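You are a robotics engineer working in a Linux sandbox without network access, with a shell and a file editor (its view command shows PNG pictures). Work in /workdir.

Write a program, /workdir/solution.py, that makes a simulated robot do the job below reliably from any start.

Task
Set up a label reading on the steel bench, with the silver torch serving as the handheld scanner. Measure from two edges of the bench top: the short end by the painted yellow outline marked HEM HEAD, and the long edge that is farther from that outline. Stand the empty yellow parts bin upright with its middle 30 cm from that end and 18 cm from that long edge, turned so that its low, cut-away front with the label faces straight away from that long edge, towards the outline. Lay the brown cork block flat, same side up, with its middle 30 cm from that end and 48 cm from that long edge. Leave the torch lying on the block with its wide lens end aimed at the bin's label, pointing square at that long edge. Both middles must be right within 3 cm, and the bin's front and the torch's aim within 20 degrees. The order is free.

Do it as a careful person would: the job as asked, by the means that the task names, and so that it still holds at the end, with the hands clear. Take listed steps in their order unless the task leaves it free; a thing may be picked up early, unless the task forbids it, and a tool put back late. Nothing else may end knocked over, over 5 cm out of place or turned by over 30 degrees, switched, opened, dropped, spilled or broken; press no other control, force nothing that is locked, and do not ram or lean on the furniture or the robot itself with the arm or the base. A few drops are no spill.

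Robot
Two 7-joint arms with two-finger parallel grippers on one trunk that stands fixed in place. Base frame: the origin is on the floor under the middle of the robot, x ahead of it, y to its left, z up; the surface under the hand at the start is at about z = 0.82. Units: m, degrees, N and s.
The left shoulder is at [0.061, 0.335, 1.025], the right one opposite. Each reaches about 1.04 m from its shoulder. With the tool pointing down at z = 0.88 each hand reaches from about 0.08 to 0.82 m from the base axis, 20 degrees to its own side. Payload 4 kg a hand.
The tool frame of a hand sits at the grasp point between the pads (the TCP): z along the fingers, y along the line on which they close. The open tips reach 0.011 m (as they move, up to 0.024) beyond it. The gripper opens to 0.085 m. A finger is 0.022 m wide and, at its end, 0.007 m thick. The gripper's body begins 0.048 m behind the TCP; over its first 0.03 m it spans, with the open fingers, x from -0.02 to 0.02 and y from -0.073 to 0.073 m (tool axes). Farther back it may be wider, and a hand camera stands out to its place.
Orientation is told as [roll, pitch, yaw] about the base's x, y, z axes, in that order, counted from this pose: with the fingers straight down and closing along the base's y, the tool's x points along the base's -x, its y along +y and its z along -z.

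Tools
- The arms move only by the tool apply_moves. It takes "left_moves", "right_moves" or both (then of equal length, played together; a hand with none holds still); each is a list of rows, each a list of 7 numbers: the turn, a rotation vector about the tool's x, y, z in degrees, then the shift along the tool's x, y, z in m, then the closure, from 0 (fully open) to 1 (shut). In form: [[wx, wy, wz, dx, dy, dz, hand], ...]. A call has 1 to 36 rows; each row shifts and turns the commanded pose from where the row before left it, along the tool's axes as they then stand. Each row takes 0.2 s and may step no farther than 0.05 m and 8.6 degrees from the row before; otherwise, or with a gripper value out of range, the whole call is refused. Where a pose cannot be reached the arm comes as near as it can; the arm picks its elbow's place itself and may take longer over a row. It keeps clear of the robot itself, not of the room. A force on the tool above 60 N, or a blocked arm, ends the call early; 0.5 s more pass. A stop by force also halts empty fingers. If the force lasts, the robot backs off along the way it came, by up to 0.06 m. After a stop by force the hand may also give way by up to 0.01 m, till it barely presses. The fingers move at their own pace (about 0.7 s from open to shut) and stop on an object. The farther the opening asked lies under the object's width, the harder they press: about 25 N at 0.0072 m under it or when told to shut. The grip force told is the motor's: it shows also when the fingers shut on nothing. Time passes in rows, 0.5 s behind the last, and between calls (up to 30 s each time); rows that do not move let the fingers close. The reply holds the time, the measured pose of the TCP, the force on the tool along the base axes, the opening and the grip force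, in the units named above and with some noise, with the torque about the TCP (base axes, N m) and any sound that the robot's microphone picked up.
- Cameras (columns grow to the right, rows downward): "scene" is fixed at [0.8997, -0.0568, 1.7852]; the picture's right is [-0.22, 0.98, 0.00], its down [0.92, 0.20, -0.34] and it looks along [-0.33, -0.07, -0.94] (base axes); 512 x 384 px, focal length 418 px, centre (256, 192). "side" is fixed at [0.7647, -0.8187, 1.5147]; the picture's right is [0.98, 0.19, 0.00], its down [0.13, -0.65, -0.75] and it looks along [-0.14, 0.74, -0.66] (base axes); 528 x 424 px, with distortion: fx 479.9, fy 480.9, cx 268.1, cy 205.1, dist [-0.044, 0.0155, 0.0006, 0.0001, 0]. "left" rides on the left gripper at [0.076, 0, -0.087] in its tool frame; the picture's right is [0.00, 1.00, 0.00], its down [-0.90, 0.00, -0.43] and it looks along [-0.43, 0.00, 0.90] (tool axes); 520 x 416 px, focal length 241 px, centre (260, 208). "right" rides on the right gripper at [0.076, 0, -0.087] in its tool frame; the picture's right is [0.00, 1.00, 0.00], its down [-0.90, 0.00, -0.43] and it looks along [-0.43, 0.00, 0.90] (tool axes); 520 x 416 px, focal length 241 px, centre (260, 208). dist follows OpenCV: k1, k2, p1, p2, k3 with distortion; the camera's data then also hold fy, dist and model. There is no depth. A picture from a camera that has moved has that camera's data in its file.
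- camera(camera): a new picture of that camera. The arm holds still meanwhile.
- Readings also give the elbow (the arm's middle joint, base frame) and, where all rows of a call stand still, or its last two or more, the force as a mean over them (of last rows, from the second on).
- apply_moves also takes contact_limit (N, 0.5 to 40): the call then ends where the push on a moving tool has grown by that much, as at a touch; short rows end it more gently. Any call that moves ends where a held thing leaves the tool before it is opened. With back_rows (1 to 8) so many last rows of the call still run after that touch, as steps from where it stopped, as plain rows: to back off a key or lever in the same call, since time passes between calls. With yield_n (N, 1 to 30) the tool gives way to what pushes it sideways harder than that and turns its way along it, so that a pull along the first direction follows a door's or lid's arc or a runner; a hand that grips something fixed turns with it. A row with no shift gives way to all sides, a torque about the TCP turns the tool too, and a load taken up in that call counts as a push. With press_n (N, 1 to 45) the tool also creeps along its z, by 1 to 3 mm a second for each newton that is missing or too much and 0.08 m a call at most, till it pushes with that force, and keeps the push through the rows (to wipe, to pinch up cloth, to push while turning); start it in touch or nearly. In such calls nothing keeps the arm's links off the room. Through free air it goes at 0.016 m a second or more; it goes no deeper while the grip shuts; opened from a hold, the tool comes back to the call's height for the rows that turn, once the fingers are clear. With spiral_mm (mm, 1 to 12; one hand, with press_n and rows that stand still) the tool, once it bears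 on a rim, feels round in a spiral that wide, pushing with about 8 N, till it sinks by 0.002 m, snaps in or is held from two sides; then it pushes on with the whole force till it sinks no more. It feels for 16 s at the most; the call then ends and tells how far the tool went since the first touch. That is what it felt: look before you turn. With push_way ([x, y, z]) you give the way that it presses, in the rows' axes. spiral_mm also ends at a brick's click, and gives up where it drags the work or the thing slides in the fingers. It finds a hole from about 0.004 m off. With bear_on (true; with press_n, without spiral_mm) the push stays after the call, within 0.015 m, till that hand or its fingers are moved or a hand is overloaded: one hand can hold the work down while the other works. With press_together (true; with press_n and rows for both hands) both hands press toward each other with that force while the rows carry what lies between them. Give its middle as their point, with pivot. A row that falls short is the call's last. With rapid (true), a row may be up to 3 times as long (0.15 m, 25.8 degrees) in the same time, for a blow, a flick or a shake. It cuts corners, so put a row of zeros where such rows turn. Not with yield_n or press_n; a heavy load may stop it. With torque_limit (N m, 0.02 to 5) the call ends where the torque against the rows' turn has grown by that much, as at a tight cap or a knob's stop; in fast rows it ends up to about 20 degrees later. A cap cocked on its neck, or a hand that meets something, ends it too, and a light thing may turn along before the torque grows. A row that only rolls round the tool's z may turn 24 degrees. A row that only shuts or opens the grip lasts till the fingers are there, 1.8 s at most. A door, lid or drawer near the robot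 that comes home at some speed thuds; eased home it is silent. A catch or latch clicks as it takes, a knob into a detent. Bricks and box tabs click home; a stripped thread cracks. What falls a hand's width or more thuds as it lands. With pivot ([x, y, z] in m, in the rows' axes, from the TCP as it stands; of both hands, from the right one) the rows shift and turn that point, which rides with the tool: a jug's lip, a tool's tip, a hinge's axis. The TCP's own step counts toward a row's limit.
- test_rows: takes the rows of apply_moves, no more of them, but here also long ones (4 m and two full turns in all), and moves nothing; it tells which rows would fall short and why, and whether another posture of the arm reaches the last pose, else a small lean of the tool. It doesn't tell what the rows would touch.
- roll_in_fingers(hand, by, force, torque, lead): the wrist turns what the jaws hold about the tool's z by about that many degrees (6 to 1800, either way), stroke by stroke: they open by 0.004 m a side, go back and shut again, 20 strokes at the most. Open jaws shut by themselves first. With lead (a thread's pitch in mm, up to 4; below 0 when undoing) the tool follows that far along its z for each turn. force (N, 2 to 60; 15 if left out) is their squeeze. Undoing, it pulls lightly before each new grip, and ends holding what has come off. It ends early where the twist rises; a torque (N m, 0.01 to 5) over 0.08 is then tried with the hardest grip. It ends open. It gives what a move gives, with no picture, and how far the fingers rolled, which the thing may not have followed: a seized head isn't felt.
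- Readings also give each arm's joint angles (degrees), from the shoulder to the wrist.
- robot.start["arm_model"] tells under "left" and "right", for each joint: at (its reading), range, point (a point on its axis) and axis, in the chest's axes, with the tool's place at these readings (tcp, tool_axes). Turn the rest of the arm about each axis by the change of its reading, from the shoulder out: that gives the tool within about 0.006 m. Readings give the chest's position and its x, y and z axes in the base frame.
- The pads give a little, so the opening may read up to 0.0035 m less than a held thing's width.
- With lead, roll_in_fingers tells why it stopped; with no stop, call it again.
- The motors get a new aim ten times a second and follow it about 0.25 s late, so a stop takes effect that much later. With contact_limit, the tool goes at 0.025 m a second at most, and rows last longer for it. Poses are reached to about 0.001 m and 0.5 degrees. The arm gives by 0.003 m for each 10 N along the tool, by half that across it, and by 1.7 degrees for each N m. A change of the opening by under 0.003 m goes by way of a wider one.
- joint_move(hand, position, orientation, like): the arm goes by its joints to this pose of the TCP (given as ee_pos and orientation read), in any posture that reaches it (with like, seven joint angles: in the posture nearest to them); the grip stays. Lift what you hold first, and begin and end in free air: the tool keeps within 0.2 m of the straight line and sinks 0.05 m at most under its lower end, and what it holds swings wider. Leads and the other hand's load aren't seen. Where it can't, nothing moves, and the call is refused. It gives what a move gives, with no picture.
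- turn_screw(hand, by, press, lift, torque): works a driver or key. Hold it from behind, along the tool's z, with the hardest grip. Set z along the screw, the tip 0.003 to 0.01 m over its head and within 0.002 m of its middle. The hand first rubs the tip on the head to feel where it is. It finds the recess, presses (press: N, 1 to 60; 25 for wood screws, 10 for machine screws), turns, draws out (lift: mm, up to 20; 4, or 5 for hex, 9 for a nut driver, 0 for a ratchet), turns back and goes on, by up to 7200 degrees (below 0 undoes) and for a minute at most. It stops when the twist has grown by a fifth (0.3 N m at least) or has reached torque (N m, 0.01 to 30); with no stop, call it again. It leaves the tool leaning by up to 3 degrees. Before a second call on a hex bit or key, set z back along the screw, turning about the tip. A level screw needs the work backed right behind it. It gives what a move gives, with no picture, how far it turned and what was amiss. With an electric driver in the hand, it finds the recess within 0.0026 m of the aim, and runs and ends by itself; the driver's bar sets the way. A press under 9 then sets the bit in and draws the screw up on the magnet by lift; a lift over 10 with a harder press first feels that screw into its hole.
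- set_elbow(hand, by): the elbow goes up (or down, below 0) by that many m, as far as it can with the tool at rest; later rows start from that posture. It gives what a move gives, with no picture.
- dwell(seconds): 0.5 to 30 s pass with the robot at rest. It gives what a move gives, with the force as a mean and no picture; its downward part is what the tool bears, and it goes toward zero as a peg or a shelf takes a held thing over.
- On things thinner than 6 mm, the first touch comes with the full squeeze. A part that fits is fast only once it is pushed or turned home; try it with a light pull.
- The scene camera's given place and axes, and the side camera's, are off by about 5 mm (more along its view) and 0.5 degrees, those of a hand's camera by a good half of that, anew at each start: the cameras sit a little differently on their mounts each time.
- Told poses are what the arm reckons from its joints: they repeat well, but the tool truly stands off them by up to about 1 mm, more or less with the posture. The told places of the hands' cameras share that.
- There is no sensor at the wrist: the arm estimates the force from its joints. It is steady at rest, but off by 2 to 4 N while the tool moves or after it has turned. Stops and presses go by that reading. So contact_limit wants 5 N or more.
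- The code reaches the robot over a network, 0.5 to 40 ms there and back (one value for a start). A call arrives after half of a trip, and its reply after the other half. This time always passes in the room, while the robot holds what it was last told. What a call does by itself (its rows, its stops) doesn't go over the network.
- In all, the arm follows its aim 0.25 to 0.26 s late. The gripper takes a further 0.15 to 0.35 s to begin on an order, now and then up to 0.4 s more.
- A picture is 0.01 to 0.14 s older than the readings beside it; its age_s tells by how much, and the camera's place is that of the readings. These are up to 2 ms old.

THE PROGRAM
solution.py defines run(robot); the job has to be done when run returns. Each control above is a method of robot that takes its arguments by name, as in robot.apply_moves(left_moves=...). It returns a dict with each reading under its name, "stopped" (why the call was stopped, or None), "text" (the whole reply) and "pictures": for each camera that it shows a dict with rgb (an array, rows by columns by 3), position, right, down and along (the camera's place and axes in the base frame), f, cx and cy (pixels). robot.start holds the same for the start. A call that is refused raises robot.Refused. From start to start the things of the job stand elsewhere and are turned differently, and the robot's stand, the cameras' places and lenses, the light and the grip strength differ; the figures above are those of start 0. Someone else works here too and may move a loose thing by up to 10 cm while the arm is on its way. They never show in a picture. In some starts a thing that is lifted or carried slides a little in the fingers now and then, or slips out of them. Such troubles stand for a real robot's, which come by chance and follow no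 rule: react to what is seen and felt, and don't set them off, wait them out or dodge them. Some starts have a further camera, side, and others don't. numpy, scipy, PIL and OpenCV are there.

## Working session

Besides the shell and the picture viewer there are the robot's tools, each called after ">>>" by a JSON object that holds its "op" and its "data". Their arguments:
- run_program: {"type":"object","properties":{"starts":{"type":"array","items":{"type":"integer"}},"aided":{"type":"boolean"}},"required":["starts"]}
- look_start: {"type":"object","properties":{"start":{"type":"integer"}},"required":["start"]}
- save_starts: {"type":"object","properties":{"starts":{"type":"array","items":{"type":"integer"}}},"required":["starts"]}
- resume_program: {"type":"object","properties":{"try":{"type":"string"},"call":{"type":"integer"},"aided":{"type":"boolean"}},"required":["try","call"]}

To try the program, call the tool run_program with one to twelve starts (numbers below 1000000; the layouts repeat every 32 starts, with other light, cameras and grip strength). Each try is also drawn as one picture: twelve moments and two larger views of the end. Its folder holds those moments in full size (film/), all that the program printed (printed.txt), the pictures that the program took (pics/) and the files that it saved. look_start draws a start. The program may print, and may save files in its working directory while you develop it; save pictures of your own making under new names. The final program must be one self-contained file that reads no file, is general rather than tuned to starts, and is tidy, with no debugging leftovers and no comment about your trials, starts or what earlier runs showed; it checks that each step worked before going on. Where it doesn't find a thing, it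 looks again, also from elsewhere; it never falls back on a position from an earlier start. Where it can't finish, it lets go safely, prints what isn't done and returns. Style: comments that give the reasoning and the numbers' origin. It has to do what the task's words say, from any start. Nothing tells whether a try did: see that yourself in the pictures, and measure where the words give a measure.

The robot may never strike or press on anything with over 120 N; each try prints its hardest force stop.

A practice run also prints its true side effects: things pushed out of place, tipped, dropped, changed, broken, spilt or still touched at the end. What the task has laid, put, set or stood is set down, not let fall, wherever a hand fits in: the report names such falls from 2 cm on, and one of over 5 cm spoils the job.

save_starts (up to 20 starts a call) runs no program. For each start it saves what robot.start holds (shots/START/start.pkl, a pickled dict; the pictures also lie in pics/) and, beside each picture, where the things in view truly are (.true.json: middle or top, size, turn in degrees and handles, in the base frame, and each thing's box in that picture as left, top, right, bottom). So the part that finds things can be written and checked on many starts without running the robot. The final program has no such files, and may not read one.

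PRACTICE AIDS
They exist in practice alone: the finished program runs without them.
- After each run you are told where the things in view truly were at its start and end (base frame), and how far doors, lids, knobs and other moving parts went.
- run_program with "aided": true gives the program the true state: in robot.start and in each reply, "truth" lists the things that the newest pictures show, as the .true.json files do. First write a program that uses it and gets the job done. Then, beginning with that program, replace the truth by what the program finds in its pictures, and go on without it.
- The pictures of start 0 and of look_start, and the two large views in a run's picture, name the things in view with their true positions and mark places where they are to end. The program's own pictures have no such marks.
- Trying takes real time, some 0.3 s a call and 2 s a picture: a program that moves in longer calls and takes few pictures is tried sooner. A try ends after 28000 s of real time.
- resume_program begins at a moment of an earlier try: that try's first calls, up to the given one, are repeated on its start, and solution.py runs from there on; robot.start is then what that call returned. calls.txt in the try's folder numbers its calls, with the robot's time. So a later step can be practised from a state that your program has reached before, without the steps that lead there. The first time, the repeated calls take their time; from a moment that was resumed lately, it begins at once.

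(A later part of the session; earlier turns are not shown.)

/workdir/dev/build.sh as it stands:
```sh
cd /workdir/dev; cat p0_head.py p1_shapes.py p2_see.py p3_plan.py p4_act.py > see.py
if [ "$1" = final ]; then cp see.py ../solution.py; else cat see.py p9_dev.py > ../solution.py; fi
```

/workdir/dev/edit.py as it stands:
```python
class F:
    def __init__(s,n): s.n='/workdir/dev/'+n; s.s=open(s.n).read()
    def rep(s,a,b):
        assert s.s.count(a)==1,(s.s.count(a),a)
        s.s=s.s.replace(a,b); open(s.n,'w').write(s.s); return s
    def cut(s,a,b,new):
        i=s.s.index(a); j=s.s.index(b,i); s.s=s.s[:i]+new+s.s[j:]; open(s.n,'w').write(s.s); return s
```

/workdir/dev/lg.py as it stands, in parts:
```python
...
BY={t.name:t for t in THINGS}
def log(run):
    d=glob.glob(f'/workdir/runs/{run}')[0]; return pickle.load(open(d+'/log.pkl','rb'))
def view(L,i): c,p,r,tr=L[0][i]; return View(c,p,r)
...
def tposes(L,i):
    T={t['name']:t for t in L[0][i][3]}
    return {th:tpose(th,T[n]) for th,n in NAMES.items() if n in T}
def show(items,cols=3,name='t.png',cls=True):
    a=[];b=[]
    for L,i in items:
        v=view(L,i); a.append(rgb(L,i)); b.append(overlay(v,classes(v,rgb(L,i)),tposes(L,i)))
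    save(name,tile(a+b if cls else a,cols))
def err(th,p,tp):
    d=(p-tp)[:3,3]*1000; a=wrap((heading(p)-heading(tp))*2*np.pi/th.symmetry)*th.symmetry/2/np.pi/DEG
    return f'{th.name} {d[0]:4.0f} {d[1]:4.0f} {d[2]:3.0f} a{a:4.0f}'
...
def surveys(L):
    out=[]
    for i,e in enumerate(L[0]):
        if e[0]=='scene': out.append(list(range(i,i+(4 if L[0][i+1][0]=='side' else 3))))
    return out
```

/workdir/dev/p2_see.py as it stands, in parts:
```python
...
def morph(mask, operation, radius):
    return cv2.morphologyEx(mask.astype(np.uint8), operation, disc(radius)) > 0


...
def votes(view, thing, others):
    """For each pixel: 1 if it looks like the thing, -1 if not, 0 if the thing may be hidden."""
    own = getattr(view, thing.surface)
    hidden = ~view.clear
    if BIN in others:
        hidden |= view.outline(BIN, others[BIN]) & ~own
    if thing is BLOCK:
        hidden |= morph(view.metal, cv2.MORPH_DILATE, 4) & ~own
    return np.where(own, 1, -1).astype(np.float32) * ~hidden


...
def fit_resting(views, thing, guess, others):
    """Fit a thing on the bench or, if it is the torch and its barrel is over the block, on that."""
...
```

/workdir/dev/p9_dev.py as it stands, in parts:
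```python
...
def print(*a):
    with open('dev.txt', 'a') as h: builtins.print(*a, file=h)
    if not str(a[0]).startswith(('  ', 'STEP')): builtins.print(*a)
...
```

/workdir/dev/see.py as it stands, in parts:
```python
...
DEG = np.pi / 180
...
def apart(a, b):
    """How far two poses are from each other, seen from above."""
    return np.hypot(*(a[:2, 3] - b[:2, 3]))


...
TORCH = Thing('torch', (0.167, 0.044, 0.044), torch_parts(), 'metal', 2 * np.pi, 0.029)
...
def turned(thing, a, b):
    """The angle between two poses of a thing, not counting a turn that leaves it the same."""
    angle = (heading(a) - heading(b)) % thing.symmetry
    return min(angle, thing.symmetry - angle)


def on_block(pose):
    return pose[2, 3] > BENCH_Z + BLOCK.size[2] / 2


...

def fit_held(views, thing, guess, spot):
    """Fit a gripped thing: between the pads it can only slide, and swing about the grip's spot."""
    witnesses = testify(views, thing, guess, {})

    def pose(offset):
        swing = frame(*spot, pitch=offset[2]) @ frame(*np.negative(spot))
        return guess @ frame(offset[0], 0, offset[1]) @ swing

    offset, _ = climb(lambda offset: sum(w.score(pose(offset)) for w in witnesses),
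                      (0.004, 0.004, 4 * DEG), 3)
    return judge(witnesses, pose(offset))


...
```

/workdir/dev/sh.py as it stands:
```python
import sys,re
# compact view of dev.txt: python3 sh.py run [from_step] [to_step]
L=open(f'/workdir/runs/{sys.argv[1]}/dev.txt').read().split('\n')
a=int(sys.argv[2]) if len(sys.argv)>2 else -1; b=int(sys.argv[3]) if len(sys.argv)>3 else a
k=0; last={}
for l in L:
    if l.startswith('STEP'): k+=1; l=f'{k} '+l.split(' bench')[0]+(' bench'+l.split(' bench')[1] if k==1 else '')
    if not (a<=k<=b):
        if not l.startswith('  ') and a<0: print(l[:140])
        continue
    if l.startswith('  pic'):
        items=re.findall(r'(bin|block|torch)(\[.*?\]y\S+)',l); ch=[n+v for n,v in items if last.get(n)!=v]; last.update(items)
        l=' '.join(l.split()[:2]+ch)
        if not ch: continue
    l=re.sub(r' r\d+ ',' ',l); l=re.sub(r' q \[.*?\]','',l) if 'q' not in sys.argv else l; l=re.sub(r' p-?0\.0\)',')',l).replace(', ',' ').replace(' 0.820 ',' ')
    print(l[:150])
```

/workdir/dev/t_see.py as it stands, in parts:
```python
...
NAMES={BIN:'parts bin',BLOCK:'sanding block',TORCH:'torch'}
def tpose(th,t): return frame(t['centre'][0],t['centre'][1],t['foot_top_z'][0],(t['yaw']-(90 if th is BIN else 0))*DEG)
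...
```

>>> {"op": "run_program", "data": {"starts": [8,11,12,14,16,17,19,21,29,26], "aided": true}}

```text
start 8: the program ran to its end; ended at 115 s after 69 calls; force stops 0; side effects: none; picture: runs/009_start8/film.png
truly, at the start (base frame, m): parts bin middle [0.651, 0.015, 0.882], turned 50.0 degrees; sanding block middle [0.562, -0.188, 0.835], turned -90.0 degrees; torch middle [0.455, -0.265, 0.842], turned 87.0 degrees; cross screwdriver middle [0.4, -0.489, 0.835], turned -90.0 degrees; 58 mm bevelled hem roller middle [0.66, -0.38, 0.845], turned -90.0 degrees; 50 mm bevelled hem roller middle [0.66, -0.453, 0.845], turned -90.0 degrees
truly, at the end (base frame, m): parts bin middle [0.492, 0.002, 0.882], turned 89.0 degrees; sanding block middle [0.785, -0.001, 0.835], turned 180.0 degrees; torch middle [0.801, -0.003, 0.871], turned 179.0 degrees; cross screwdriver middle [0.4, -0.489, 0.835], turned -90.0 degrees; 50 mm flat hem roller middle [0.66, -0.527, 0.845], turned -90.0 degrees; 50 mm bevelled hem roller middle [0.66, -0.453, 0.845], turned -90.0 degrees; locating pin middle [0.66, -0.709, 0.868], turned -90.0 degrees; roller rack middle [0.66, -0.49, 0.843], turned -90.0 degrees; 58 mm bevelled hem roller middle [0.66, -0.38, 0.845], turned -90.0 degrees; pin block middle [0.66, -0.765, 0.837], turned -90.0 degrees
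The bin, the block and the torch are in place.

start 11: the program ran to its end; ended at 136 s after 79 calls; force stops 0; side effects: none; picture: runs/009_start11/film.png
truly, at the start (base frame, m): parts bin middle [0.634, 0.202, 0.882], turned 50.0 degrees; sanding block middle [0.734, -0.119, 0.835], turned -90.0 degrees; torch middle [0.521, -0.237, 0.842], turned 86.0 degrees; cross screwdriver middle [0.417, -0.45, 0.835], turned -90.0 degrees; 58 mm bevelled hem roller middle [0.61, -0.38, 0.845], turned -90.0 degrees; 50 mm bevelled hem roller middle [0.61, -0.453, 0.845], turned -90.0 degrees
truly, at the end (base frame, m): parts bin middle [0.433, 0.002, 0.882], turned 90.0 degrees; sanding block middle [0.732, 0.002, 0.835], turned -180.0 degrees; torch middle [0.749, 0.004, 0.871], turned 180.0 degrees; cross screwdriver middle [0.417, -0.45, 0.835], turned -90.0 degrees; 50 mm flat hem roller middle [0.61, -0.527, 0.845], turned -90.0 degrees; 50 mm bevelled hem roller middle [0.61, -0.453, 0.845], turned -90.0 degrees; locating pin middle [0.61, -0.709, 0.868], turned -90.0 degrees; roller rack middle [0.61, -0.49, 0.843], turned -90.0 degrees; 58 mm bevelled hem roller middle [0.61, -0.38, 0.845], turned -90.0 degrees; pin block middle [0.61, -0.765, 0.837], turned -90.0 degrees
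The bin, the block and the torch are in place.

start 12: the program ran to its end; ended at 173 s after 103 calls; force stops 0; side effects: none; picture: runs/009_start12/film.png
truly, at the start (base frame, m): parts bin middle [0.666, -0.01, 0.882], turned 50.0 degrees; sanding block middle [0.723, -0.283, 0.835], turned -90.0 degrees; torch middle [0.534, -0.265, 0.842], turned 43.0 degrees; cross screwdriver middle [0.45, -0.53, 0.835], turned -90.0 degrees; 58 mm bevelled hem roller middle [0.71, -0.43, 0.845], turned -90.0 degrees; 50 mm bevelled hem roller middle [0.71, -0.503, 0.845], turned -90.0 degrees; roller rack middle [0.71, -0.54, 0.843], turned -90.0 degrees; 50 mm flat hem roller middle [0.71, -0.577, 0.845], turned -90.0 degrees
truly, at the end (base frame, m): parts bin middle [0.526, -0.044, 0.882], turned 90.0 degrees; sanding block middle [0.831, -0.043, 0.835], turned 180.0 degrees; torch middle [0.846, -0.043, 0.871], turned 179.0 degrees; cross screwdriver middle [0.45, -0.53, 0.835], turned -90.0 degrees; 50 mm flat hem roller middle [0.71, -0.577, 0.845], turned -90.0 degrees; 50 mm bevelled hem roller middle [0.71, -0.503, 0.845], turned -90.0 degrees; roller rack middle [0.71, -0.54, 0.843], turned -90.0 degrees; 58 mm bevelled hem roller middle [0.71, -0.43, 0.845], turned -90.0 degrees; locating pin middle [0.71, -0.759, 0.868], turned -90.0 degrees
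The bin, the block and the torch are in place.

start 14: the program ran to its end; ended at 270 s after 154 calls; force stops 0; side effects: none; picture: runs/009_start14/film.png
truly, at the start (base frame, m): parts bin middle [0.652, 0.113, 0.882], turned 50.0 degrees; sanding block middle [0.695, -0.2, 0.835], turned -90.0 degrees; torch middle [0.461, -0.256, 0.842], turned -145.0 degrees; cross screwdriver middle [0.4, -0.451, 0.835], turned -90.0 degrees; 58 mm bevelled hem roller middle [0.66, -0.33, 0.845], turned -90.0 degrees; 50 mm bevelled hem roller middle [0.66, -0.403, 0.845], turned -90.0 degrees; roller rack middle [0.66, -0.44, 0.843], turned -90.0 degrees; 50 mm flat hem roller middle [0.66, -0.477, 0.845], turned -90.0 degrees
truly, at the end (base frame, m): parts bin middle [0.481, 0.048, 0.882], turned 90.0 degrees; sanding block middle [0.783, 0.049, 0.835], turned -177.0 degrees; torch middle [0.796, 0.053, 0.871], turned -179.0 degrees; cross screwdriver middle [0.4, -0.451, 0.835], turned -90.0 degrees; locating pin middle [0.66, -0.659, 0.868], turned -90.0 degrees; 50 mm flat hem roller middle [0.66, -0.477, 0.845], turned -90.0 degrees; locating pin middle [0.66, -0.696, 0.868], turned -90.0 degrees; 50 mm bevelled hem roller middle [0.66, -0.403, 0.845], turned -90.0 degrees; locating pin middle [0.66, -0.734, 0.868], turned -90.0 degrees; roller rack middle [0.66, -0.44, 0.843], turned -90.0 degrees; pin block middle [0.66, -0.715, 0.837], turned -90.0 degrees; locating pin middle [0.604, -0.775, 0.826], turned -176.0 degrees; 58 mm bevelled hem roller middle [0.66, -0.33, 0.845], turned -90.0 degrees
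Looking again: the right hand was stopped: stopped in row 7 (right hand): the held thing left the tool; the commanded pose is now the measured one.
Looking again: the right hand was stopped: stopped in row 11 (right hand): the held thing left the tool; the commanded pose is now the measured one.
Looking again: the left hand was stopped: stopped in row 10 (left hand): the held thing left the tool; the commanded pose is now the measured one.
The bin, the block and the torch are in place.

start 16: the program ran to its end; ended at 172 s after 94 calls; force stops 0; side effects: none; picture: runs/009_start16/film.png
truly, at the start (base frame, m): parts bin middle [0.714, 0.162, 0.882], turned 50.0 degrees; sanding block middle [0.816, -0.202, 0.835], turned -90.0 degrees; torch middle [0.581, -0.205, 0.842], turned -117.0 degrees; cross screwdriver middle [0.499, -0.45, 0.835], turned -90.0 degrees
truly, at the end (base frame, m): parts bin middle [0.521, 0.004, 0.882], turned 90.0 degrees; sanding block middle [0.826, 0.005, 0.835], turned -179.0 degrees; torch middle [0.838, 0.004, 0.871], turned -180.0 degrees; cross screwdriver middle [0.499, -0.45, 0.835], turned -90.0 degrees; 50 mm flat hem roller middle [0.71, -0.527, 0.845], turned -90.0 degrees; 50 mm bevelled hem roller middle [0.71, -0.453, 0.845], turned -90.0 degrees; locating pin middle [0.71, -0.709, 0.868], turned -90.0 degrees; roller rack middle [0.71, -0.49, 0.843], turned -90.0 degrees; locating pin middle [0.71, -0.746, 0.868], turned -90.0 degrees; 58 mm bevelled hem roller middle [0.71, -0.38, 0.845], turned -90.0 degrees
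Looking again: the block is not under the fingertips.
The bin, the block and the torch are in place.

start 17: the program ran to its end; ended at 147 s after 88 calls; force stops 0; side effects: none; picture: runs/009_start17/film.png
truly, at the start (base frame, m): parts bin middle [0.657, 0.153, 0.882], turned 50.0 degrees; sanding block middle [0.606, -0.16, 0.835], turned -90.0 degrees; torch middle [0.5, -0.21, 0.842], turned 72.0 degrees; cross screwdriver middle [0.4, -0.389, 0.835], turned -90.0 degrees; 58 mm bevelled hem roller middle [0.66, -0.38, 0.845], turned -90.0 degrees; 50 mm bevelled hem roller middle [0.66, -0.453, 0.845], turned -90.0 degrees
truly, at the end (base frame, m): parts bin middle [0.476, -0.001, 0.882], turned 91.0 degrees; sanding block middle [0.779, -0.001, 0.835], turned 0.0 degrees; torch middle [0.792, 0.0, 0.871], turned 180.0 degrees; cross screwdriver middle [0.4, -0.389, 0.835], turned -90.0 degrees; 50 mm flat hem roller middle [0.66, -0.527, 0.845], turned -90.0 degrees; 50 mm bevelled hem roller middle [0.66, -0.453, 0.845], turned -90.0 degrees; locating pin middle [0.66, -0.709, 0.868], turned -90.0 degrees; roller rack middle [0.66, -0.49, 0.843], turned -90.0 degrees; 58 mm bevelled hem roller middle [0.66, -0.38, 0.845], turned -90.0 degrees; pin block middle [0.66, -0.765, 0.837], turned -90.0 degrees
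The bin, the block and the torch are in place.

start 19: the program ran to its end; ended at 114 s after 62 calls; force stops 0; side effects: none; picture: runs/009_start19/film.png
truly, at the start (base frame, m): parts bin middle [0.613, 0.203, 0.882], turned 50.0 degrees; sanding block middle [0.68, -0.037, 0.835], turned -90.0 degrees; torch middle [0.515, -0.205, 0.842], turned -71.0 degrees; cross screwdriver middle [0.4, -0.446, 0.835], turned -90.0 degrees; 58 mm bevelled hem roller middle [0.66, -0.33, 0.845], turned -90.0 degrees; 50 mm bevelled hem roller middle [0.66, -0.403, 0.845], turned -90.0 degrees
truly, at the end (base frame, m): parts bin middle [0.478, 0.04, 0.882], turned 90.0 degrees; sanding block middle [0.784, 0.041, 0.835], turned 180.0 degrees; torch middle [0.8, 0.043, 0.871], turned 179.0 degrees; cross screwdriver middle [0.4, -0.446, 0.835], turned -90.0 degrees; locating pin middle [0.66, -0.659, 0.868], turned -90.0 degrees; 50 mm flat hem roller middle [0.66, -0.477, 0.845], turned -90.0 degrees; 50 mm bevelled hem roller middle [0.66, -0.403, 0.845], turned -90.0 degrees; roller rack middle [0.66, -0.44, 0.843], turned -90.0 degrees; pin block middle [0.66, -0.715, 0.837], turned -90.0 degrees; 58 mm bevelled hem roller middle [0.66, -0.33, 0.845], turned -90.0 degrees
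The bin, the block and the torch are in place.

start 21: the program ran to its end; ended at 112 s after 62 calls; force stops 0; side effects: none; picture: runs/009_start21/film.png
truly, at the start (base frame, m): parts bin middle [0.563, 0.136, 0.882], turned 50.0 degrees; sanding block middle [0.567, -0.097, 0.835], turned -90.0 degrees; torch middle [0.398, -0.087, 0.842], turned -156.0 degrees; 58 mm bevelled hem roller middle [0.61, -0.33, 0.845], turned -90.0 degrees; cross screwdriver middle [0.35, -0.46, 0.835], turned -90.0 degrees; 50 mm bevelled hem roller middle [0.61, -0.403, 0.845], turned -90.0 degrees; roller rack middle [0.61, -0.44, 0.843], turned -90.0 degrees; 50 mm flat hem roller middle [0.61, -0.477, 0.845], turned -90.0 degrees
truly, at the end (base frame, m): parts bin middle [0.422, 0.049, 0.882], turned 90.0 degrees; sanding block middle [0.732, 0.046, 0.835], turned 179.0 degrees; torch middle [0.744, 0.045, 0.871], turned 179.0 degrees; locating pin middle [0.61, -0.659, 0.868], turned -90.0 degrees; 50 mm flat hem roller middle [0.61, -0.477, 0.845], turned -90.0 degrees; cross screwdriver middle [0.35, -0.46, 0.835], turned -90.0 degrees; 50 mm bevelled hem roller middle [0.61, -0.403, 0.845], turned -90.0 degrees; roller rack middle [0.61, -0.44, 0.843], turned -90.0 degrees; pin block middle [0.61, -0.715, 0.837], turned -90.0 degrees; 58 mm bevelled hem roller middle [0.61, -0.33, 0.845], turned -90.0 degrees
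The bin, the block and the torch are in place.

start 29: the program ran to its end; ended at 212 s after 115 calls; force stops 0; side effects: none; picture: runs/009_start29/film.png
truly, at the start (base frame, m): parts bin middle [0.741, 0.083, 0.882], turned 50.0 degrees; sanding block middle [0.864, -0.242, 0.835], turned -90.0 degrees; torch middle [0.613, -0.151, 0.842], turned -3.0 degrees; cross screwdriver middle [0.45, -0.52, 0.835], turned -90.0 degrees
truly, at the end (base frame, m): parts bin middle [0.526, -0.001, 0.882], turned 90.0 degrees; sanding block middle [0.831, -0.004, 0.835], turned 179.0 degrees; torch middle [0.847, -0.002, 0.871], turned 179.0 degrees; cross screwdriver middle [0.45, -0.52, 0.835], turned -90.0 degrees; 50 mm flat hem roller middle [0.71, -0.527, 0.845], turned -90.0 degrees; 50 mm bevelled hem roller middle [0.71, -0.453, 0.845], turned -90.0 degrees; locating pin middle [0.71, -0.709, 0.868], turned -90.0 degrees; roller rack middle [0.71, -0.49, 0.843], turned -90.0 degrees; locating pin middle [0.71, -0.746, 0.868], turned -90.0 degrees; 58 mm bevelled hem roller middle [0.71, -0.38, 0.845], turned -90.0 degrees
The bin, the block and the torch are in place.

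start 26: the program ran to its end; ended at 190 s after 116 calls; force stops 0; side effects: none; picture: runs/009_start26/film.png
truly, at the start (base frame, m): parts bin middle [0.694, 0.129, 0.882], turned 50.0 degrees; sanding block middle [0.776, -0.251, 0.835], turned -90.0 degrees; torch middle [0.544, -0.136, 0.842], turned -149.0 degrees; cross screwdriver middle [0.495, -0.5, 0.835], turned -90.0 degrees; 58 mm bevelled hem roller middle [0.71, -0.43, 0.845], turned -90.0 degrees; 50 mm bevelled hem roller middle [0.71, -0.503, 0.845], turned -90.0 degrees; roller rack middle [0.71, -0.54, 0.843], turned -90.0 degrees; 50 mm flat hem roller middle [0.71, -0.577, 0.845], turned -90.0 degrees
truly, at the end (base frame, m): parts bin middle [0.53, -0.049, 0.882], turned 90.0 degrees; sanding block middle [0.832, -0.053, 0.835], turned 179.0 degrees; torch middle [0.847, -0.05, 0.867], turned -177.0 degrees; cross screwdriver middle [0.495, -0.5, 0.835], turned -90.0 degrees; 50 mm flat hem roller middle [0.71, -0.577, 0.845], turned -90.0 degrees; 50 mm bevelled hem roller middle [0.71, -0.503, 0.845], turned -90.0 degrees; roller rack middle [0.71, -0.54, 0.843], turned -90.0 degrees; 58 mm bevelled hem roller middle [0.71, -0.43, 0.845], turned -90.0 degrees; locating pin middle [0.71, -0.759, 0.868], turned -90.0 degrees
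Looking again: the torch is not where it was.
The bin, the block and the torch are in place.
```

```bash
cd /workdir/dev; for n in 14 16 26 29 17; do echo "-- $n"; python3 sh.py 009_start$n | cut -c1-100; done
```

```text
-- 14
1 STEP bin left  lean0 yaw-41 h0.020 to (0.482 0.050 0.820 y0.0 p-0.0) bench (0.302 0.350 0.820 y0.0
2 STEP block right  lean10 yaw91 h0.020 to (0.722 -0.150 0.820 y0.0 p-0.0)
3 STEP block left  lean25 yaw-3 h0.020 to (0.782 0.050 0.820 y0.0 p-0.0)
4 STEP torch right  lean31 yaw36 h0.045 to (0.793 0.051 0.850 y180.0 p-0.0)
Looking again: the right hand was stopped: stopped in row 7 (right hand): the held thing left the to
5 STEP torch right  lean31 yaw36 h0.045 to (0.793 0.051 0.850 y180.0 p-0.0)
Looking again: the right hand was stopped: stopped in row 11 (right hand): the held thing left the t
6 STEP torch right  lean0 yaw29 h0.020 to (0.602 -0.150 0.820 y180.0 p-0.0)
7 STEP torch left  lean25 yaw0 h0.045 to (0.793 0.051 0.850 y180.0 p-0.0)
Looking again: the left hand was stopped: stopped in row 10 (left hand): the held thing left the too
8 STEP torch left  lean25 yaw1 h0.045 to (0.793 0.051 0.850 y180.0 p-0.0)
The bin, the block and the torch are in place.

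-- 16
1 STEP bin left  lean10 yaw-40 h0.020 to (0.527 0.005 0.820 y0.0 p-0.0) bench (0.347 0.305 0.820 y0.
2 STEP block right draw lean15 yaw10 h0.000 to (0.710 -0.140 0.820 y90.0 p-0.0)
Looking again: the block is not under the fingertips.
3 STEP block right draw lean27 yaw4 h0.000 to (0.725 -0.256 0.820 y82.1 p-0.0)
4 STEP block right  lean31 yaw83 h0.020 to (0.827 0.005 0.820 y0.0 p-0.0)
5 STEP torch right  lean37 yaw64 h0.045 to (0.840 0.005 0.850 y180.0 p-0.0)
The bin, the block and the torch are in place.

-- 26
1 STEP torch right  lean0 yaw31 h0.020 to (0.604 -0.251 0.820 y-150.5 p-0.0) bench (0.349 0.251 0.82
Looking again: the torch is not where it was.
2 STEP torch right  lean0 yaw23 h0.020 to (0.564 -0.251 0.820 y149.5 p-0.0)
3 STEP bin left  lean10 yaw-41 h0.020 to (0.526 -0.050 0.820 y-0.5 p-0.0)
4 STEP block right draw lean15 yaw6 h0.000 to (0.716 -0.213 0.820 y87.9 p-0.0)
5 STEP block right  lean25 yaw88 h0.020 to (0.826 -0.053 0.820 y-0.5 p-0.0)
6 STEP torch right  lean31 yaw-30 h0.045 to (0.843 -0.053 0.850 y179.5 p-0.0)
The bin, the block and the torch are in place.

-- 29
1 STEP bin left  lean10 yaw-41 h0.020 to (0.526 -0.002 0.820 y-0.5 p-0.0) bench (0.349 0.299 0.820 y
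2 STEP torch right  lean-10 yaw-1 h0.020 to (0.525 -0.202 0.820 y149.5 p-0.0)
3 STEP block right draw lean21 yaw6 h0.000 to (0.699 -0.238 0.820 y89.0 p-0.0)
4 STEP block right  lean10 yaw89 h0.020 to (0.725 -0.204 0.820 y-0.5 p-0.0)
5 STEP block right  lean31 yaw-1 h0.020 to (0.826 -0.005 0.820 y-0.5 p-0.0)
6 STEP torch left  lean37 yaw-30 h0.045 to (0.844 -0.002 0.850 y179.5 p-0.0)
The bin, the block and the torch are in place.

-- 17
1 STEP bin left  lean0 yaw-42 h0.020 to (0.479 -0.001 0.820 y0.0 p-0.0) bench (0.299 0.299 0.820 y0.
2 STEP block right  lean0 yaw-94 h0.020 to (0.679 -0.161 0.820 y-120.0 p-0.0)
3 STEP block right  lean25 yaw63 h0.020 to (0.779 -0.001 0.820 y180.0 p-0.0)
4 STEP torch left  lean25 yaw-107 h0.045 to (0.793 -0.000 0.850 y180.0 p-0.0)
The bin, the block and the torch are in place.
```

```bash
cd /workdir/dev; python3 sh.py 009_start16 2 3
```

```text
2 STEP block right draw lean15 yaw10 h0.000 to (0.710 -0.140 y90.0)
  mv t52.8 a r n15 [0.7756 -0.2033 1.0203] F [-1.8 -7.8 -6.1] g 0.03 0.1 
pic11 right bin[0.521 0.004 0.882]y90.0t0 block[0.816 -0.202 0.835]y-90.0t0 torch[0.581 -0.205 0.842]y-117.0t0
  fit_resting block (0.810 -0.198 y90.0) -> (0.818 -0.203 y90.0) m0.93 s217
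  mv t59.4 a r n5 [0.8149 -0.2029 0.9051] F [-1.4 -7.3 -4.8] g 0.03 0.1 
  fit_resting block (0.818 -0.203 y90.0) -> (0.817 -0.204 y90.0) m0.95 s231
  mv t61.2 a r n6 [0.8216 -0.2042 0.884] F [0.3 0.5 0.7] g 0.03 0.0 
  mv t63.9 a r n11 [0.8219 -0.204 0.8684] F [0.2 -0.2 -0.2] g 0.03 0.1 
Looking again: the block is not under the fingertips.
  mv t65.8 a r n7 [0.7813 -0.2104 1.0193] F [1.7 -0.5 -4.0] g 0.03 0.1 
  mv t69.3 a r n15 [0.4588 -0.5497 1.1606] F [2.7 2.4 0.0] g 0.0851 0.1 
pic13 scene block[0.877 -0.275 0.835]y-95.0t0
  FIND bin (0.517 0.005 y0.0) m0.91 nv4
  FIND block (0.869 -0.276 y85.8) m0.82 nv4
  fit_resting block (0.870 -0.270 y80.0) -> (0.869 -0.273 y84.2) m0.82 s45
  mv t73.4 a r n15 [0.659 -0.2872 1.0987] F [1.0 -0.5 -2.9] g 0.0851 0.0 
  mv t77.0 a r n15 [0.4592 -0.5501 1.159] F [2.9 1.5 1.5] g 0.0851 0.0 
  fit_resting block (0.880 -0.275 y80.0) -> (0.884 -0.278 y82.1) m0.89 s100
  FIND torch (0.575 -0.208 y-115.5) m0.83 nv4
3 STEP block right draw lean27 yaw4 h0.000 to (0.725 -0.256 y82.1)
  mv t83.8 a r n15 [0.8086 -0.2807 1.0194] F [0.0 -1.5 -0.7] g 0.03 0.1 
  fit_resting block (0.884 -0.278 y82.1) -> (0.879 -0.276 y85.2) m0.94 s206
  mv t89.1 a r n5 [0.8625 -0.2769 0.905] F [1.0 -1.8 0.0] g 0.0304 0.1 
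  fit_resting block (0.879 -0.276 y85.2) -> (0.878 -0.276 y85.2) m0.95 s241
  mv t91.2 a r n7 [0.8771 -0.2768 0.885] F [-2.9 0.1 -0.4] g 0.03 0.2 
  mv t94.1 a r n12 [0.878 -0.2766 0.8764] F [2.7 -0.1 0.5] g 0.0304 0.0 stopped in row 12 (right hand): the force on the tool changed by as much as wa
  mv t101.8 a r n36 [0.731 -0.1748 0.8764] F [5.8 1.2 5.8] g 0.0304 0.4 
  mv t102.7 a r n2 [0.7219 -0.1686 0.8765] F [4.0 0.2 5.6] g 0.0304 0.4 
  mv t104.6 a r n7 [0.6456 -0.1739 1.0138] F [3.6 0.4 -3.0] g 0.03 0.2 
pic20 right block[0.722 -0.167 0.835]y-96.0t0
  fit_resting block (0.723 -0.168 y85.2) -> (0.723 -0.169 y83.1) m0.93 s206
  mv t105.4 a r n1 [0.6436 -0.174 1.0212] F [3.2 1.1 -3.7] g 0.0304 0.0 
  mv t108.9 a r n15 [0.4584 -0.5491 1.1603] F [4.2 2.9 1.7] g 0.0851 0.1 
  FIND bin (0.517 0.004 y0.5) m0.91 nv4
  FIND block (0.715 -0.166 y83.1) m0.82 nv4
  FIND torch (0.577 -0.204 y-114.8) m0.81 nv4
```

```bash
cd /workdir/dev; python3 sh.py 009_start26 1 1; python3 sh.py 009_start14 4 5 | grep -v FIND
```

```text
1 STEP torch right  lean0 yaw31 h0.020 to (0.604 -0.251 y-150.5) bench (0.349 0.251 y-0.5)
  mv t30.4 a r n17 [0.5594 -0.1215 1.0204] F [3.4 1.5 4.1] g 0.0604 0.0 
pic5 right bin[0.694 0.129 0.882]y50.0t0 block[0.776 -0.251 0.835]y-90.0t0 torch[0.544 -0.136 0.842]y-149.0t0
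  fit_resting torch (0.541 -0.133 y-148.6) -> (0.540 -0.134 y-148.6) m0.93 s164
  mv t31.9 a r n4 [0.5585 -0.1228 0.9041] F [4.1 -0.7 3.0] g 0.0604 0.1 
pic6 right torch[0.503 -0.096 0.843]y-150.0t12
  fit_resting torch (0.540 -0.134 y-148.6) -> (0.511 -0.109 y-147.9) m0.75 s135
  mv t33.6 a r n5 [0.5574 -0.123 1.0207] F [2.8 1.6 2.3] g 0.0604 0.1 
  mv t34.4 a r n1 [0.5295 -0.0989 1.0198] F [2.2 -2.1 4.1] g 0.0604 0.1 
pic7 right torch[0.484 -0.063 0.838]y-153.0t108
  fit_resting torch (0.511 -0.109 y-147.9) -> (0.429 -0.102 y38.9) m0.44 s35
Looking again: the torch is not where it was.
  mv t38.5 a r n17 [0.4618 -0.5502 1.1583] F [1.8 1.0 3.1] g 0.0852 0.0 
  FIND bin (0.694 0.120 y-40.5) m0.89 nv4
  FIND block (0.773 -0.246 y87.9) m0.77 nv4
  FIND torch (0.482 -0.078 y-153.4) m0.69 nv4
  fit_resting torch (0.480 -0.080 y30.0) -> (0.483 -0.078 y-152.7) m0.69 s37
  mv t43.1 a r n17 [0.4192 -0.1521 1.0991] F [1.7 0.6 2.0] g 0.0852 0.1 
  mv t47.3 a r n17 [0.4592 -0.5511 1.1586] F [-0.2 0.4 2.3] g 0.0852 0.2 
  fit_resting torch (0.485 -0.065 y20.0) -> (0.485 -0.064 y-156.6) m0.92 s129
4 STEP torch right  lean31 yaw36 h0.045 to (0.793 0.051 0.850 y180.0)
  mv t116.1 a r n19 [0.3876 -0.3075 1.0204] F [0.1 -0.8 -0.2] g 0.0604 0.0 
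pic27 right bin[0.481 0.048 0.882]y90.0t0 block[0.783 0.049 0.835]y-177.0t0 torch[0.461 -0.256 0.842]y-145.0t0
  fit_resting torch (0.459 -0.256 y-144.1) -> (0.461 -0.254 y-144.1) m0.93 s163
  mv t118.0 a r n5 [0.4445 -0.2663 0.9062] F [-0.3 -0.4 -0.4] g 0.0604 0.1 
  fit_resting torch (0.461 -0.254 y-144.1) -> (0.459 -0.256 y-144.1) m0.90 s267
  mv t121.5 a r n14 [0.4686 -0.2477 0.8515] F [0.0 -0.8 0.9] g 0.0604 0.1 
  mv t123.3 a r n1 [0.4687 -0.2478 0.8518] F [1.7 -0.8 0.9] g 0.0299 40.4 
  mv t124.8 a r n5 [0.4699 -0.2485 0.8973] F [0.8 0.2 -3.8] g 0.0299 41.0 
  mv t126.7 a r n24 [0.5611 -0.1875 0.8966] F [1.5 -0.3 0.1] g 0.0 31.4 stopped in row 7 (right hand): the held thing left the tool; the commanded pos
  mv t128.0 a r n1 [0.5611 -0.1878 0.8965] F [1.5 -0.4 -0.7] g 0.0597 0.1 
Looking again: the right hand was stopped: stopped in row 7 (right hand): the held thing left the tool; the commanded pose is now the measured one.
  mv t129.7 a r n6 [0.5003 -0.2319 1.0208] F [2.0 0.5 -2.2] g 0.0597 0.1 
  mv t134.2 a r n19 [0.4611 -0.5494 1.1611] F [0.9 -0.6 0.4] g 0.0852 0.2 
pic29 scene torch[0.481 -0.242 0.842]y-145.0t0
  fit_resting torch (0.480 -0.245 y40.0) -> (0.482 -0.239 y-144.1) m0.92 s63
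  fit_resting torch (0.675 -0.700 y90.0) -> (0.664 -0.723 y98.2) m0.74 s21
  mv t138.6 a r n15 [0.4007 -0.2563 1.1005] F [0.4 -1.6 0.1] g 0.0852 0.0 
  mv t142.3 a r n15 [0.46 -0.551 1.1594] F [-0.1 -0.9 -0.8] g 0.0852 0.1 
  fit_resting torch (0.480 -0.245 y40.0) -> (0.482 -0.241 y-144.1) m0.94 s143
5 STEP torch right  lean31 yaw36 h0.045 to (0.793 0.051 0.850 y180.0)
  mv t147.4 a r n19 [0.4114 -0.2927 1.0189] F [1.2 0.4 -0.2] g 0.0604 0.0 
  fit_resting torch (0.482 -0.241 y-144.1) -> (0.482 -0.240 y-144.1) m0.93 s164
  mv t150.0 a r n5 [0.4657 -0.2525 0.9067] F [1.8 0.6 -0.5] g 0.0604 0.0 
  fit_resting torch (0.482 -0.240 y-144.1) -> (0.479 -0.242 y-144.1) m0.91 s262
  mv t153.5 a r n14 [0.4886 -0.2334 0.8514] F [-1.0 -0.5 0.7] g 0.0604 0.0 
  mv t154.8 a r n1 [0.4889 -0.2337 0.852] F [-0.6 -1.1 0.8] g 0.0299 40.7 
  mv t156.3 a r n5 [0.4897 -0.2348 0.8978] F [-0.4 -1.1 -2.8] g 0.0299 41.2 
  mv t159.0 a r n23 [0.6398 -0.1338 0.8963] F [-0.3 -1.4 -0.3] g 0.0 32.8 stopped in row 11 (right hand): the held thing left the tool; the commanded 
  mv t160.6 a r n1 [0.6399 -0.1343 0.8961] F [-0.9 -1.5 0.4] g 0.0597 0.0 
Looking again: the right hand was stopped: stopped in row 11 (right hand): the held thing left the tool; the commanded pose is now the measured one.
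  mv t162.3 a r n6 [0.5793 -0.1783 1.0203] F [-0.4 -0.5 0.0] g 0.0597 0.1 
  mv t166.6 a r n19 [0.4614 -0.5495 1.1606] F [-0.2 -1.8 1.5] g 0.0852 0.0 
pic36 scene torch[0.579 -0.17 0.842]y-150.0t36
  fit_resting torch (0.580 -0.170 y30.0) -> (0.583 -0.168 y-150.0) m0.93 s55
  fit_resting torch (0.670 -0.700 y90.0) -> (0.660 -0.722 y95.5) m0.75 s18
  mv t171.0 a r n16 [0.487 -0.1978 1.0993] F [-0.2 -1.6 1.7] g 0.0852 0.0 
  mv t174.8 a r n16 [0.4585 -0.5503 1.16] F [-1.0 -0.5 0.6] g 0.0852 0.1 
  fit_resting torch (0.580 -0.170 y30.0) -> (0.581 -0.171 y-150.7) m0.94 s137
```

```bash
cd /workdir/dev; export OMP_NUM_THREADS=1 OPENBLAS_NUM_THREADS=1; cat > st.py <<'EOF'
from lg import *
import collections
R=collections.defaultdict(list)
for d in sorted(sum([glob.glob('/workdir/runs/'+a) for a in sys.argv[1:]],[])):
    L=log(os.path.basename(d))
    for nm,n,nv,th,guess,pose,m,_ in L[1]:
        T={}
        for e in L[0][:n]: T.update({t['name']:t for t in e[3]})
        t=T.get(NAMES[BY[th]])
        if not t: continue
        e=np.hypot(*(pose[:2,3]-t['centre'][:2])); tp=tpose(BY[th],t); a=turned(BY[th],tp,pose)/DEG
        key=(th,'held' if nm=='fit_held' else 'close' if nv==1 else 'far','true' if e<0.03 else 'false','onblk' if th!='bin' and T['torch']['centre'][2]>0.86 else '')
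        R[key].append((m,e*1000,a,d[-11:].replace('_start',':').lstrip('/s'),n-1))
for k,v in sorted(R.items()):
    v.sort(); m=[x[0] for x in v]; w=max(v,key=lambda x:x[1]); wa=max(v,key=lambda x:x[2])
    print(k,len(v),'med %.2f'%np.median(m),'|',*['%.2f %s/%d'%(x[0],x[3],x[4]) for x in (v[:3] if k[2]=='true' else v[-3:])],'| e%.0f %s/%d a%.0f %s/%d'%(w[1],w[3],w[4],wa[2],wa[3],wa[4]) if k[2]=='true' else '')
EOF
python3 st.py '008*' '009*'
```

```text
('bin', 'close', 'true', '') 63 med 0.93 | 0.51 008:9/27 0.59 008:9/27 0.74 008:5/5 | e24 008:9/27 a158 008:9/27
('bin', 'far', 'false', '') 2 med 0.47 | 0.45 008:6/3 0.49 009:16/3 
('bin', 'far', 'true', '') 169 med 0.91 | 0.50 009:29/3 0.61 008:9/26 0.61 008:3/3 | e25 009:29/3 a121 009:29/3
('block', 'close', 'true', '') 161 med 0.93 | 0.00 008:6/17 0.86 008:6/42 0.86 008:5/36 | e17 009:17/12 a4 008:5/17
('block', 'close', 'true', 'onblk') 22 med 0.88 | 0.85 009:26/51 0.85 008:26/52 0.85 009:26/46 | e5 008:26/57 a2 008:9/46
('block', 'far', 'true', '') 111 med 0.85 | 0.74 008:26/24 0.75 009:21/3 0.75 008:26/24 | e13 009:21/18 a10 009:26/20
('block', 'far', 'true', 'onblk') 22 med 0.86 | 0.79 009:16/40 0.80 008:5/58 0.82 009:21/26 | e17 009:26/50 a3 009:12/44
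('block', 'held', 'true', '') 25 med 0.98 | 0.93 008:4/20 0.94 008:20/32 0.97 008:26/43 | e7 008:5/37 a3 009:14/21
('torch', 'close', 'false', '') 1 med 0.44 | 0.44 009:26/7 
('torch', 'close', 'true', '') 108 med 0.92 | 0.63 009:21/19 0.66 009:21/20 0.75 009:26/6 | e16 009:26/6 a4 008:4/51
('torch', 'close', 'true', 'onblk') 20 med 0.82 | 0.75 009:19/22 0.79 009:29/45 0.79 009:26/46 | e8 008:4/59 a4 008:4/59
('torch', 'far', 'false', '') 13 med 0.48 | 0.75 009:14/39 0.76 009:14/54 0.76 009:14/3 
('torch', 'far', 'true', '') 123 med 0.89 | 0.65 008:26/10 0.66 009:26/3 0.67 008:26/3 | e18 009:21/18 a179 008:6/33
('torch', 'far', 'true', 'onblk') 20 med 0.65 | 0.51 009:16/40 0.60 008:4/63 0.61 008:9/50 | e16 009:26/51 a6 008:4/63
('torch', 'held', 'true', '') 3 med 0.53 | 0.52 008:4/28 0.53 008:4/50 0.61 009:26/15 | e6 009:26/15 a3 008:4/50
('torch', 'held', 'true', 'onblk') 29 med 0.57 | 0.51 008:26/51 0.53 009:16/35 0.53 009:29/44 | e20 009:29/13 a4 008:4/58
```

```bash
cd /workdir/dev; export OMP_NUM_THREADS=1 OPENBLAS_NUM_THREADS=1; python3 - <<'EOF'
from lg import *
A=log('008_start9');B=log('009_start21');C=log('009_start29')
show([(A,27),(B,19),(C,13)])
EOF
grep -n -A3 "pic13 " ../runs/009_start29/dev.txt | cut -c1-200;  grep -n -A4 "pic27 " ../runs/008_start9/dev.txt | cut -c1-200
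```

```text
48:  pic13 right s bin[0.526, -0.001, 0.882]y90.0t0 block[0.864, -0.242, 0.835]y-90.0t0 torch[0.525, -0.202, 0.862]y148.0t1
49-  fit_held torch (0.526 -0.202 0.840 y149.2 p0.4) -> (0.542 -0.212 0.832 y149.2 p-3.6) m0.76 s172
50-  mv t76.1 r142 a r n2 [0.5242, -0.2025, 0.8713] F [2.2, -1.8, 1.1] g 0.03 41.2 q [2, 34, -28, 101, 32, 47, 103] 
51-  mv t80.1 r148 a r n17 [0.5244, -0.2014, 0.8508] F [-1.3, 0.6, -2.4] g 0.03 40.6 q [2, 36, -26, 102, 34, 45, 101] stopped in row 17 (right hand): the force on the tool changed by as much as was as
94:  pic27 left s bin[0.478, 0.041, 0.882]y90.0t0 block[0.716, -0.08, 0.835]y179.0t0 torch[0.478, -0.16, 0.842]y179.0t0
95-  mv t116.0 r210 a l n16 [0.4593, 0.501, 1.1602] F [2.6, -0.1, -1.6] g 0.0853 0.0 q [-15, 29, 37, 55, -30, 117, -39] 
96-  fit_resting bin (0.410 0.025 0.820 y90.0 p0.0) -> (0.473 0.055 0.820 y56.8 p-0.0) m0.51 s868
97-  fit_resting bin (0.545 0.045 0.820 y90.0 p0.0) -> (0.454 0.047 0.820 y158.3 p-0.0) m0.59 s939
98-  fit_resting bin (0.485 -0.010 0.820 y170.0 p0.0) -> (0.478 0.041 0.820 y-0.2 p-0.0) m1.00 s1403
```

View /workdir/dev/t.png

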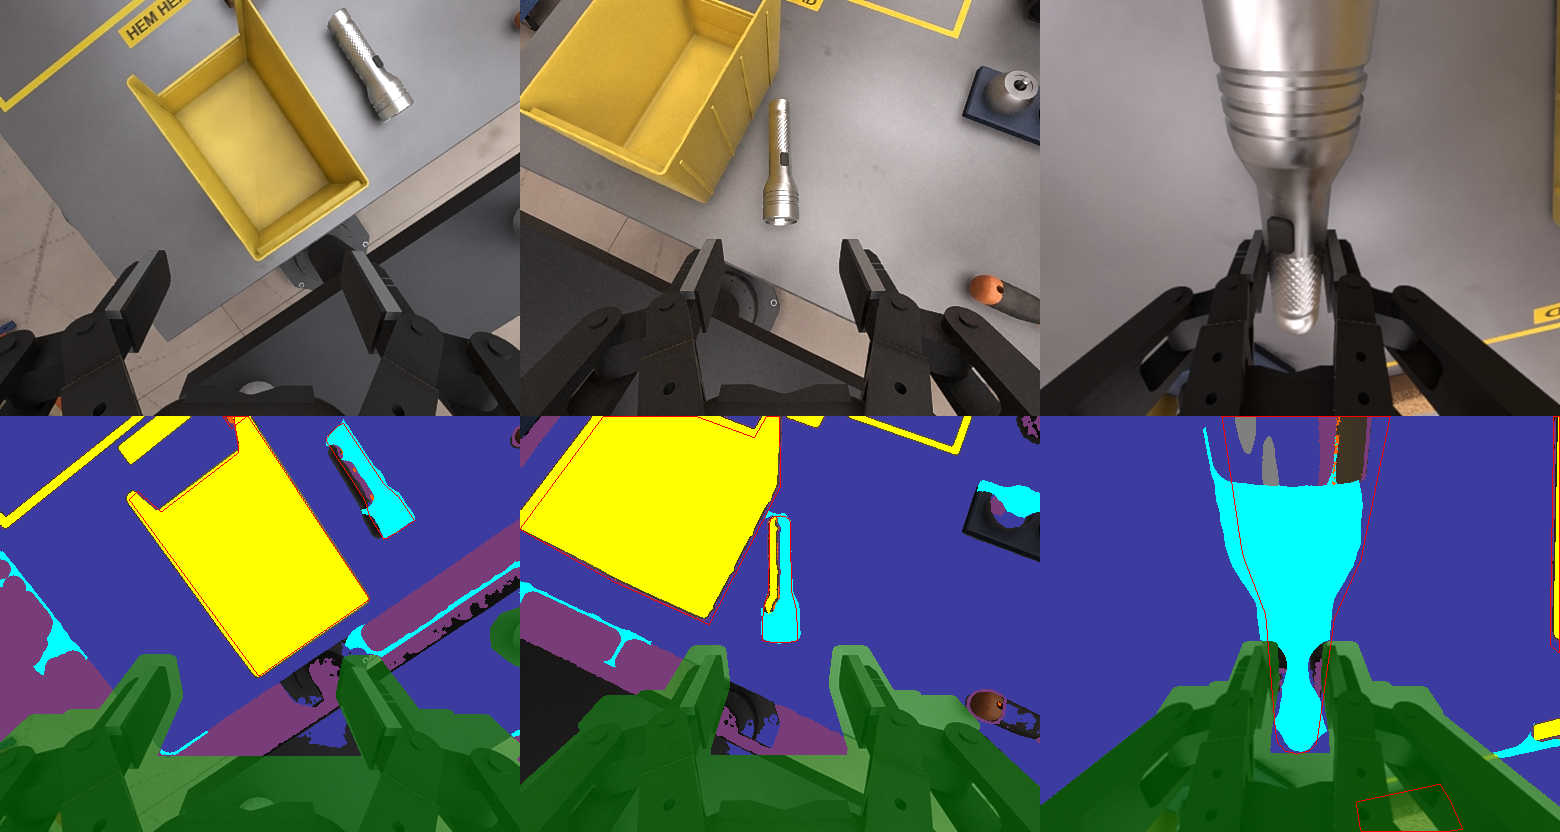

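```bash
cd /workdir/dev; export OMP_NUM_THREADS=1 OPENBLAS_NUM_THREADS=1; cat > t6.py <<'EOF'
from lg import *
for th0 in ('torch','block'):
  o=[]
  for d in sorted(sum([glob.glob('/workdir/runs/'+a) for a in sys.argv[1:]],[])):
    L=log(os.path.basename(d))
    for nm,n,nv,th,guess,pose,m,_ in L[1]:
        if nm=='fit_held' and th==th0:
            t={t['name']:t for t in L[0][n-1][3]}.get(NAMES[BY[th]])
            if t: o.append('%.0f,%.0f,t%.0f/%.0f'%(((t['centre']-guess[:3,3])@guess[:3,0])*1000,(t['centre'][2]-guess[2,3]-BY[th].size[2]/2)*1000,t['tilt'],(pose-guess)[:3,3]@guess[:3,0]*1000))
  print(th0,*o)
EOF
python3 t6.py '005*' '006*' '008*' '009*'
```

```text
torch -5,-1,t0/0 -5,-1,t1/2 -4,-0,t0/0 -4,-5,t0/0 -5,0,t0/-2 -2,0,t0/-1 -4,0,t0/-2 0,-2,t3/0 2,1,t0/-11 -4,-8,t174/0 1,2,t0/4 0,-3,t71/0 -7,-2,t4/-0 1,-4,t108/2 -1,-5,t108/-0 -4,1,t1/-1 -4,0,t0/1 -2,-0,t0/-3 0,-4,t8/-1 -3,1,t0/-1 -1,-0,t1/-0 4,-1,t2/4 -3,-0,t1/1 -5,-0,t1/-0 -2,-1,t0/-0 -6,-21,t1/-2 -4,-1,t71/-0 -2,-2,t72/-2 10,-0,t1/-1 -0,-1,t0/1 -2,-2,t4/2 1,1,t0/0 -2,1,t0/1 -3,1,t0/-0 3,0,t0/2 -2,-2,t0/1 -0,1,t36/-1 -2,0,t36/-0 1,0,t0/1 1,0,t1/0 -5,0,t0/1 -5,-0,t0/-2 -4,-5,t108/1 -5,-4,t108/-0 1,0,t1/-19 -4,-1,t1/0 -2,-2,t2/1
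block -0,0,t1/-1 -13,-17,t0/-14 -0,0,t1/-4 3,2,t1/1 3,2,t1/-1 0,-1,t1/-4 0,-7,t1/-3 -0,-1,t1/-1 -14,-20,t0/-18 1,1,t0/-5 6,-21,t0/9 -25,-20,t0/-27 3,1,t0/-1 0,1,t0/-3 -2,-0,t0/-5 1,-19,t0/-4 3,-3,t1/-3 -1,1,t1/-5 -0,1,t0/-6 -8,-21,t0/-15 -4,-21,t0/1 -3,-4,t0/1 -2,-9,t1/1 1,-10,t2/-2 -1,-1,t0/-2 0,0,t0/-1 1,1,t0/-2 2,1,t0/1 -3,-1,t0/-1 -0,-1,t1/3 -0,-1,t0/1 2,-1,t0/-1 2,-1,t0/-5 -4,-20,t0/-9 -5,-20,t0/-6 -1,-1,t0/-5 -3,1,t0/-4
```

```bash
cd /workdir/dev; export OMP_NUM_THREADS=1 OPENBLAS_NUM_THREADS=1; cat > t7.py <<'EOF'
from lg import *
# refit the torch in the pictures in which it matched worst
for d in sorted(sum([glob.glob('/workdir/runs/'+a) for a in sys.argv[1:]],[])):
    L=log(os.path.basename(d)); seen=set()
    for nm,n,nv,th,guess,pose,m,oth in L[1]:
        if nm=='fit_resting' and th=='torch' and m<0.8 and n not in seen:
            T={}
            for i in range(n): T.update(tposes(L,i))
            if apart(T[TORCH],pose)>0.03 or on_block(pose): continue
            seen.add(n)
            ids=[n-1] if nv==1 else [s for s in surveys(L) if s[-1]<n][-1]
            r=fit_resting([view(L,i) for i in ids],TORCH,guess,{BY[k]:v for k,v in oth.items()})
            print(d[-11:],n-1,nv,'%.2f'%m,err(TORCH,pose,T[TORCH]),'-> %.2f'%r.match,err(TORCH,r.pose,T[TORCH]))
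EOF
cat > e.py <<'EOF'
from edit import F
f=F('p2_see.py')
f.rep("""    return np.where(own, 1, -1)""","""    if thing is TORCH:      # beside the bin, one flank mirrors its yellow
        hidden |= morph(view.yellow, cv2.MORPH_DILATE, 3) & ~own
    return np.where(own, 1, -1)""")
EOF
python3 e.py; sh build.sh; python3 t7.py '006*' '008*' '009*'
```

```text
006_start18 20 1 0.78 torch    1    4   0 a  -0 -> 0.78 torch    1    5   0 a   0
/006_start7 26 1 0.79 torch   -3   -5   0 a   2 -> 0.79 torch   -3   -5   0 a   2
/006_start9 5 1 0.66 torch    1    4  13 a   4 -> 0.66 torch    1    4  13 a   4
008_start13 5 1 0.79 torch   -3    2   0 a   1 -> 0.79 torch   -3    2   0 a   1
008_start13 48 1 0.78 torch   -1   -1   0 a  -1 -> 0.78 torch   -1   -1   0 a  -1
008_start26 3 4 0.67 torch    0   -6   0 a   3 -> 0.67 torch    0   -6   0 a   3
008_start26 6 1 0.79 torch   -5    0   0 a   1 -> 0.79 torch   -5    0   0 a   1
008_start26 10 4 0.73 torch   -0   -1   0 a   3 -> 0.73 torch   -0   -1   0 a   3
008_start26 27 1 0.79 torch   -5    1   0 a   1 -> 0.79 torch   -5    1   0 a   1
/008_start4 27 1 0.79 torch   -2    5   0 a   0 -> 0.79 torch   -2    5   0 a   0
/008_start4 49 1 0.79 torch   -3   -3  10 a  -0 -> 0.78 torch   -3   -3  10 a  -0
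/008_start6 3 4 0.78 torch    4   -1   0 a  -3 -> 0.78 torch    4   -1   0 a  -3
/008_start6 21 4 0.79 torch    2    1   0 a   1 -> 0.79 torch    2    1   0 a   1
009_start14 54 4 0.78 torch    1    2  10 a   0 -> 0.80 torch    3    3  10 a   0
009_start21 19 1 0.63 torch    1   -2   0 a  -1 -> 0.75 torch    2    1   0 a   1
009_start21 20 1 0.66 torch   -3   -4   0 a  -3 -> 0.77 torch   -0   -0   0 a   0
009_start26 3 4 0.66 torch   -5  -12   0 a   3 -> 0.66 torch   -5  -12   0 a   3
009_start26 6 1 0.75 torch    8  -13   3 a   2 -> 0.75 torch    7   -9   3 a   1
009_start26 11 4 0.69 torch   -1  -15  15 a   0 -> 0.70 torch   -1  -15  15 a   0
009_start26 14 1 0.80 torch   -2   -4  15 a  -2 -> 0.79 torch   -3   -3  15 a  -2
```

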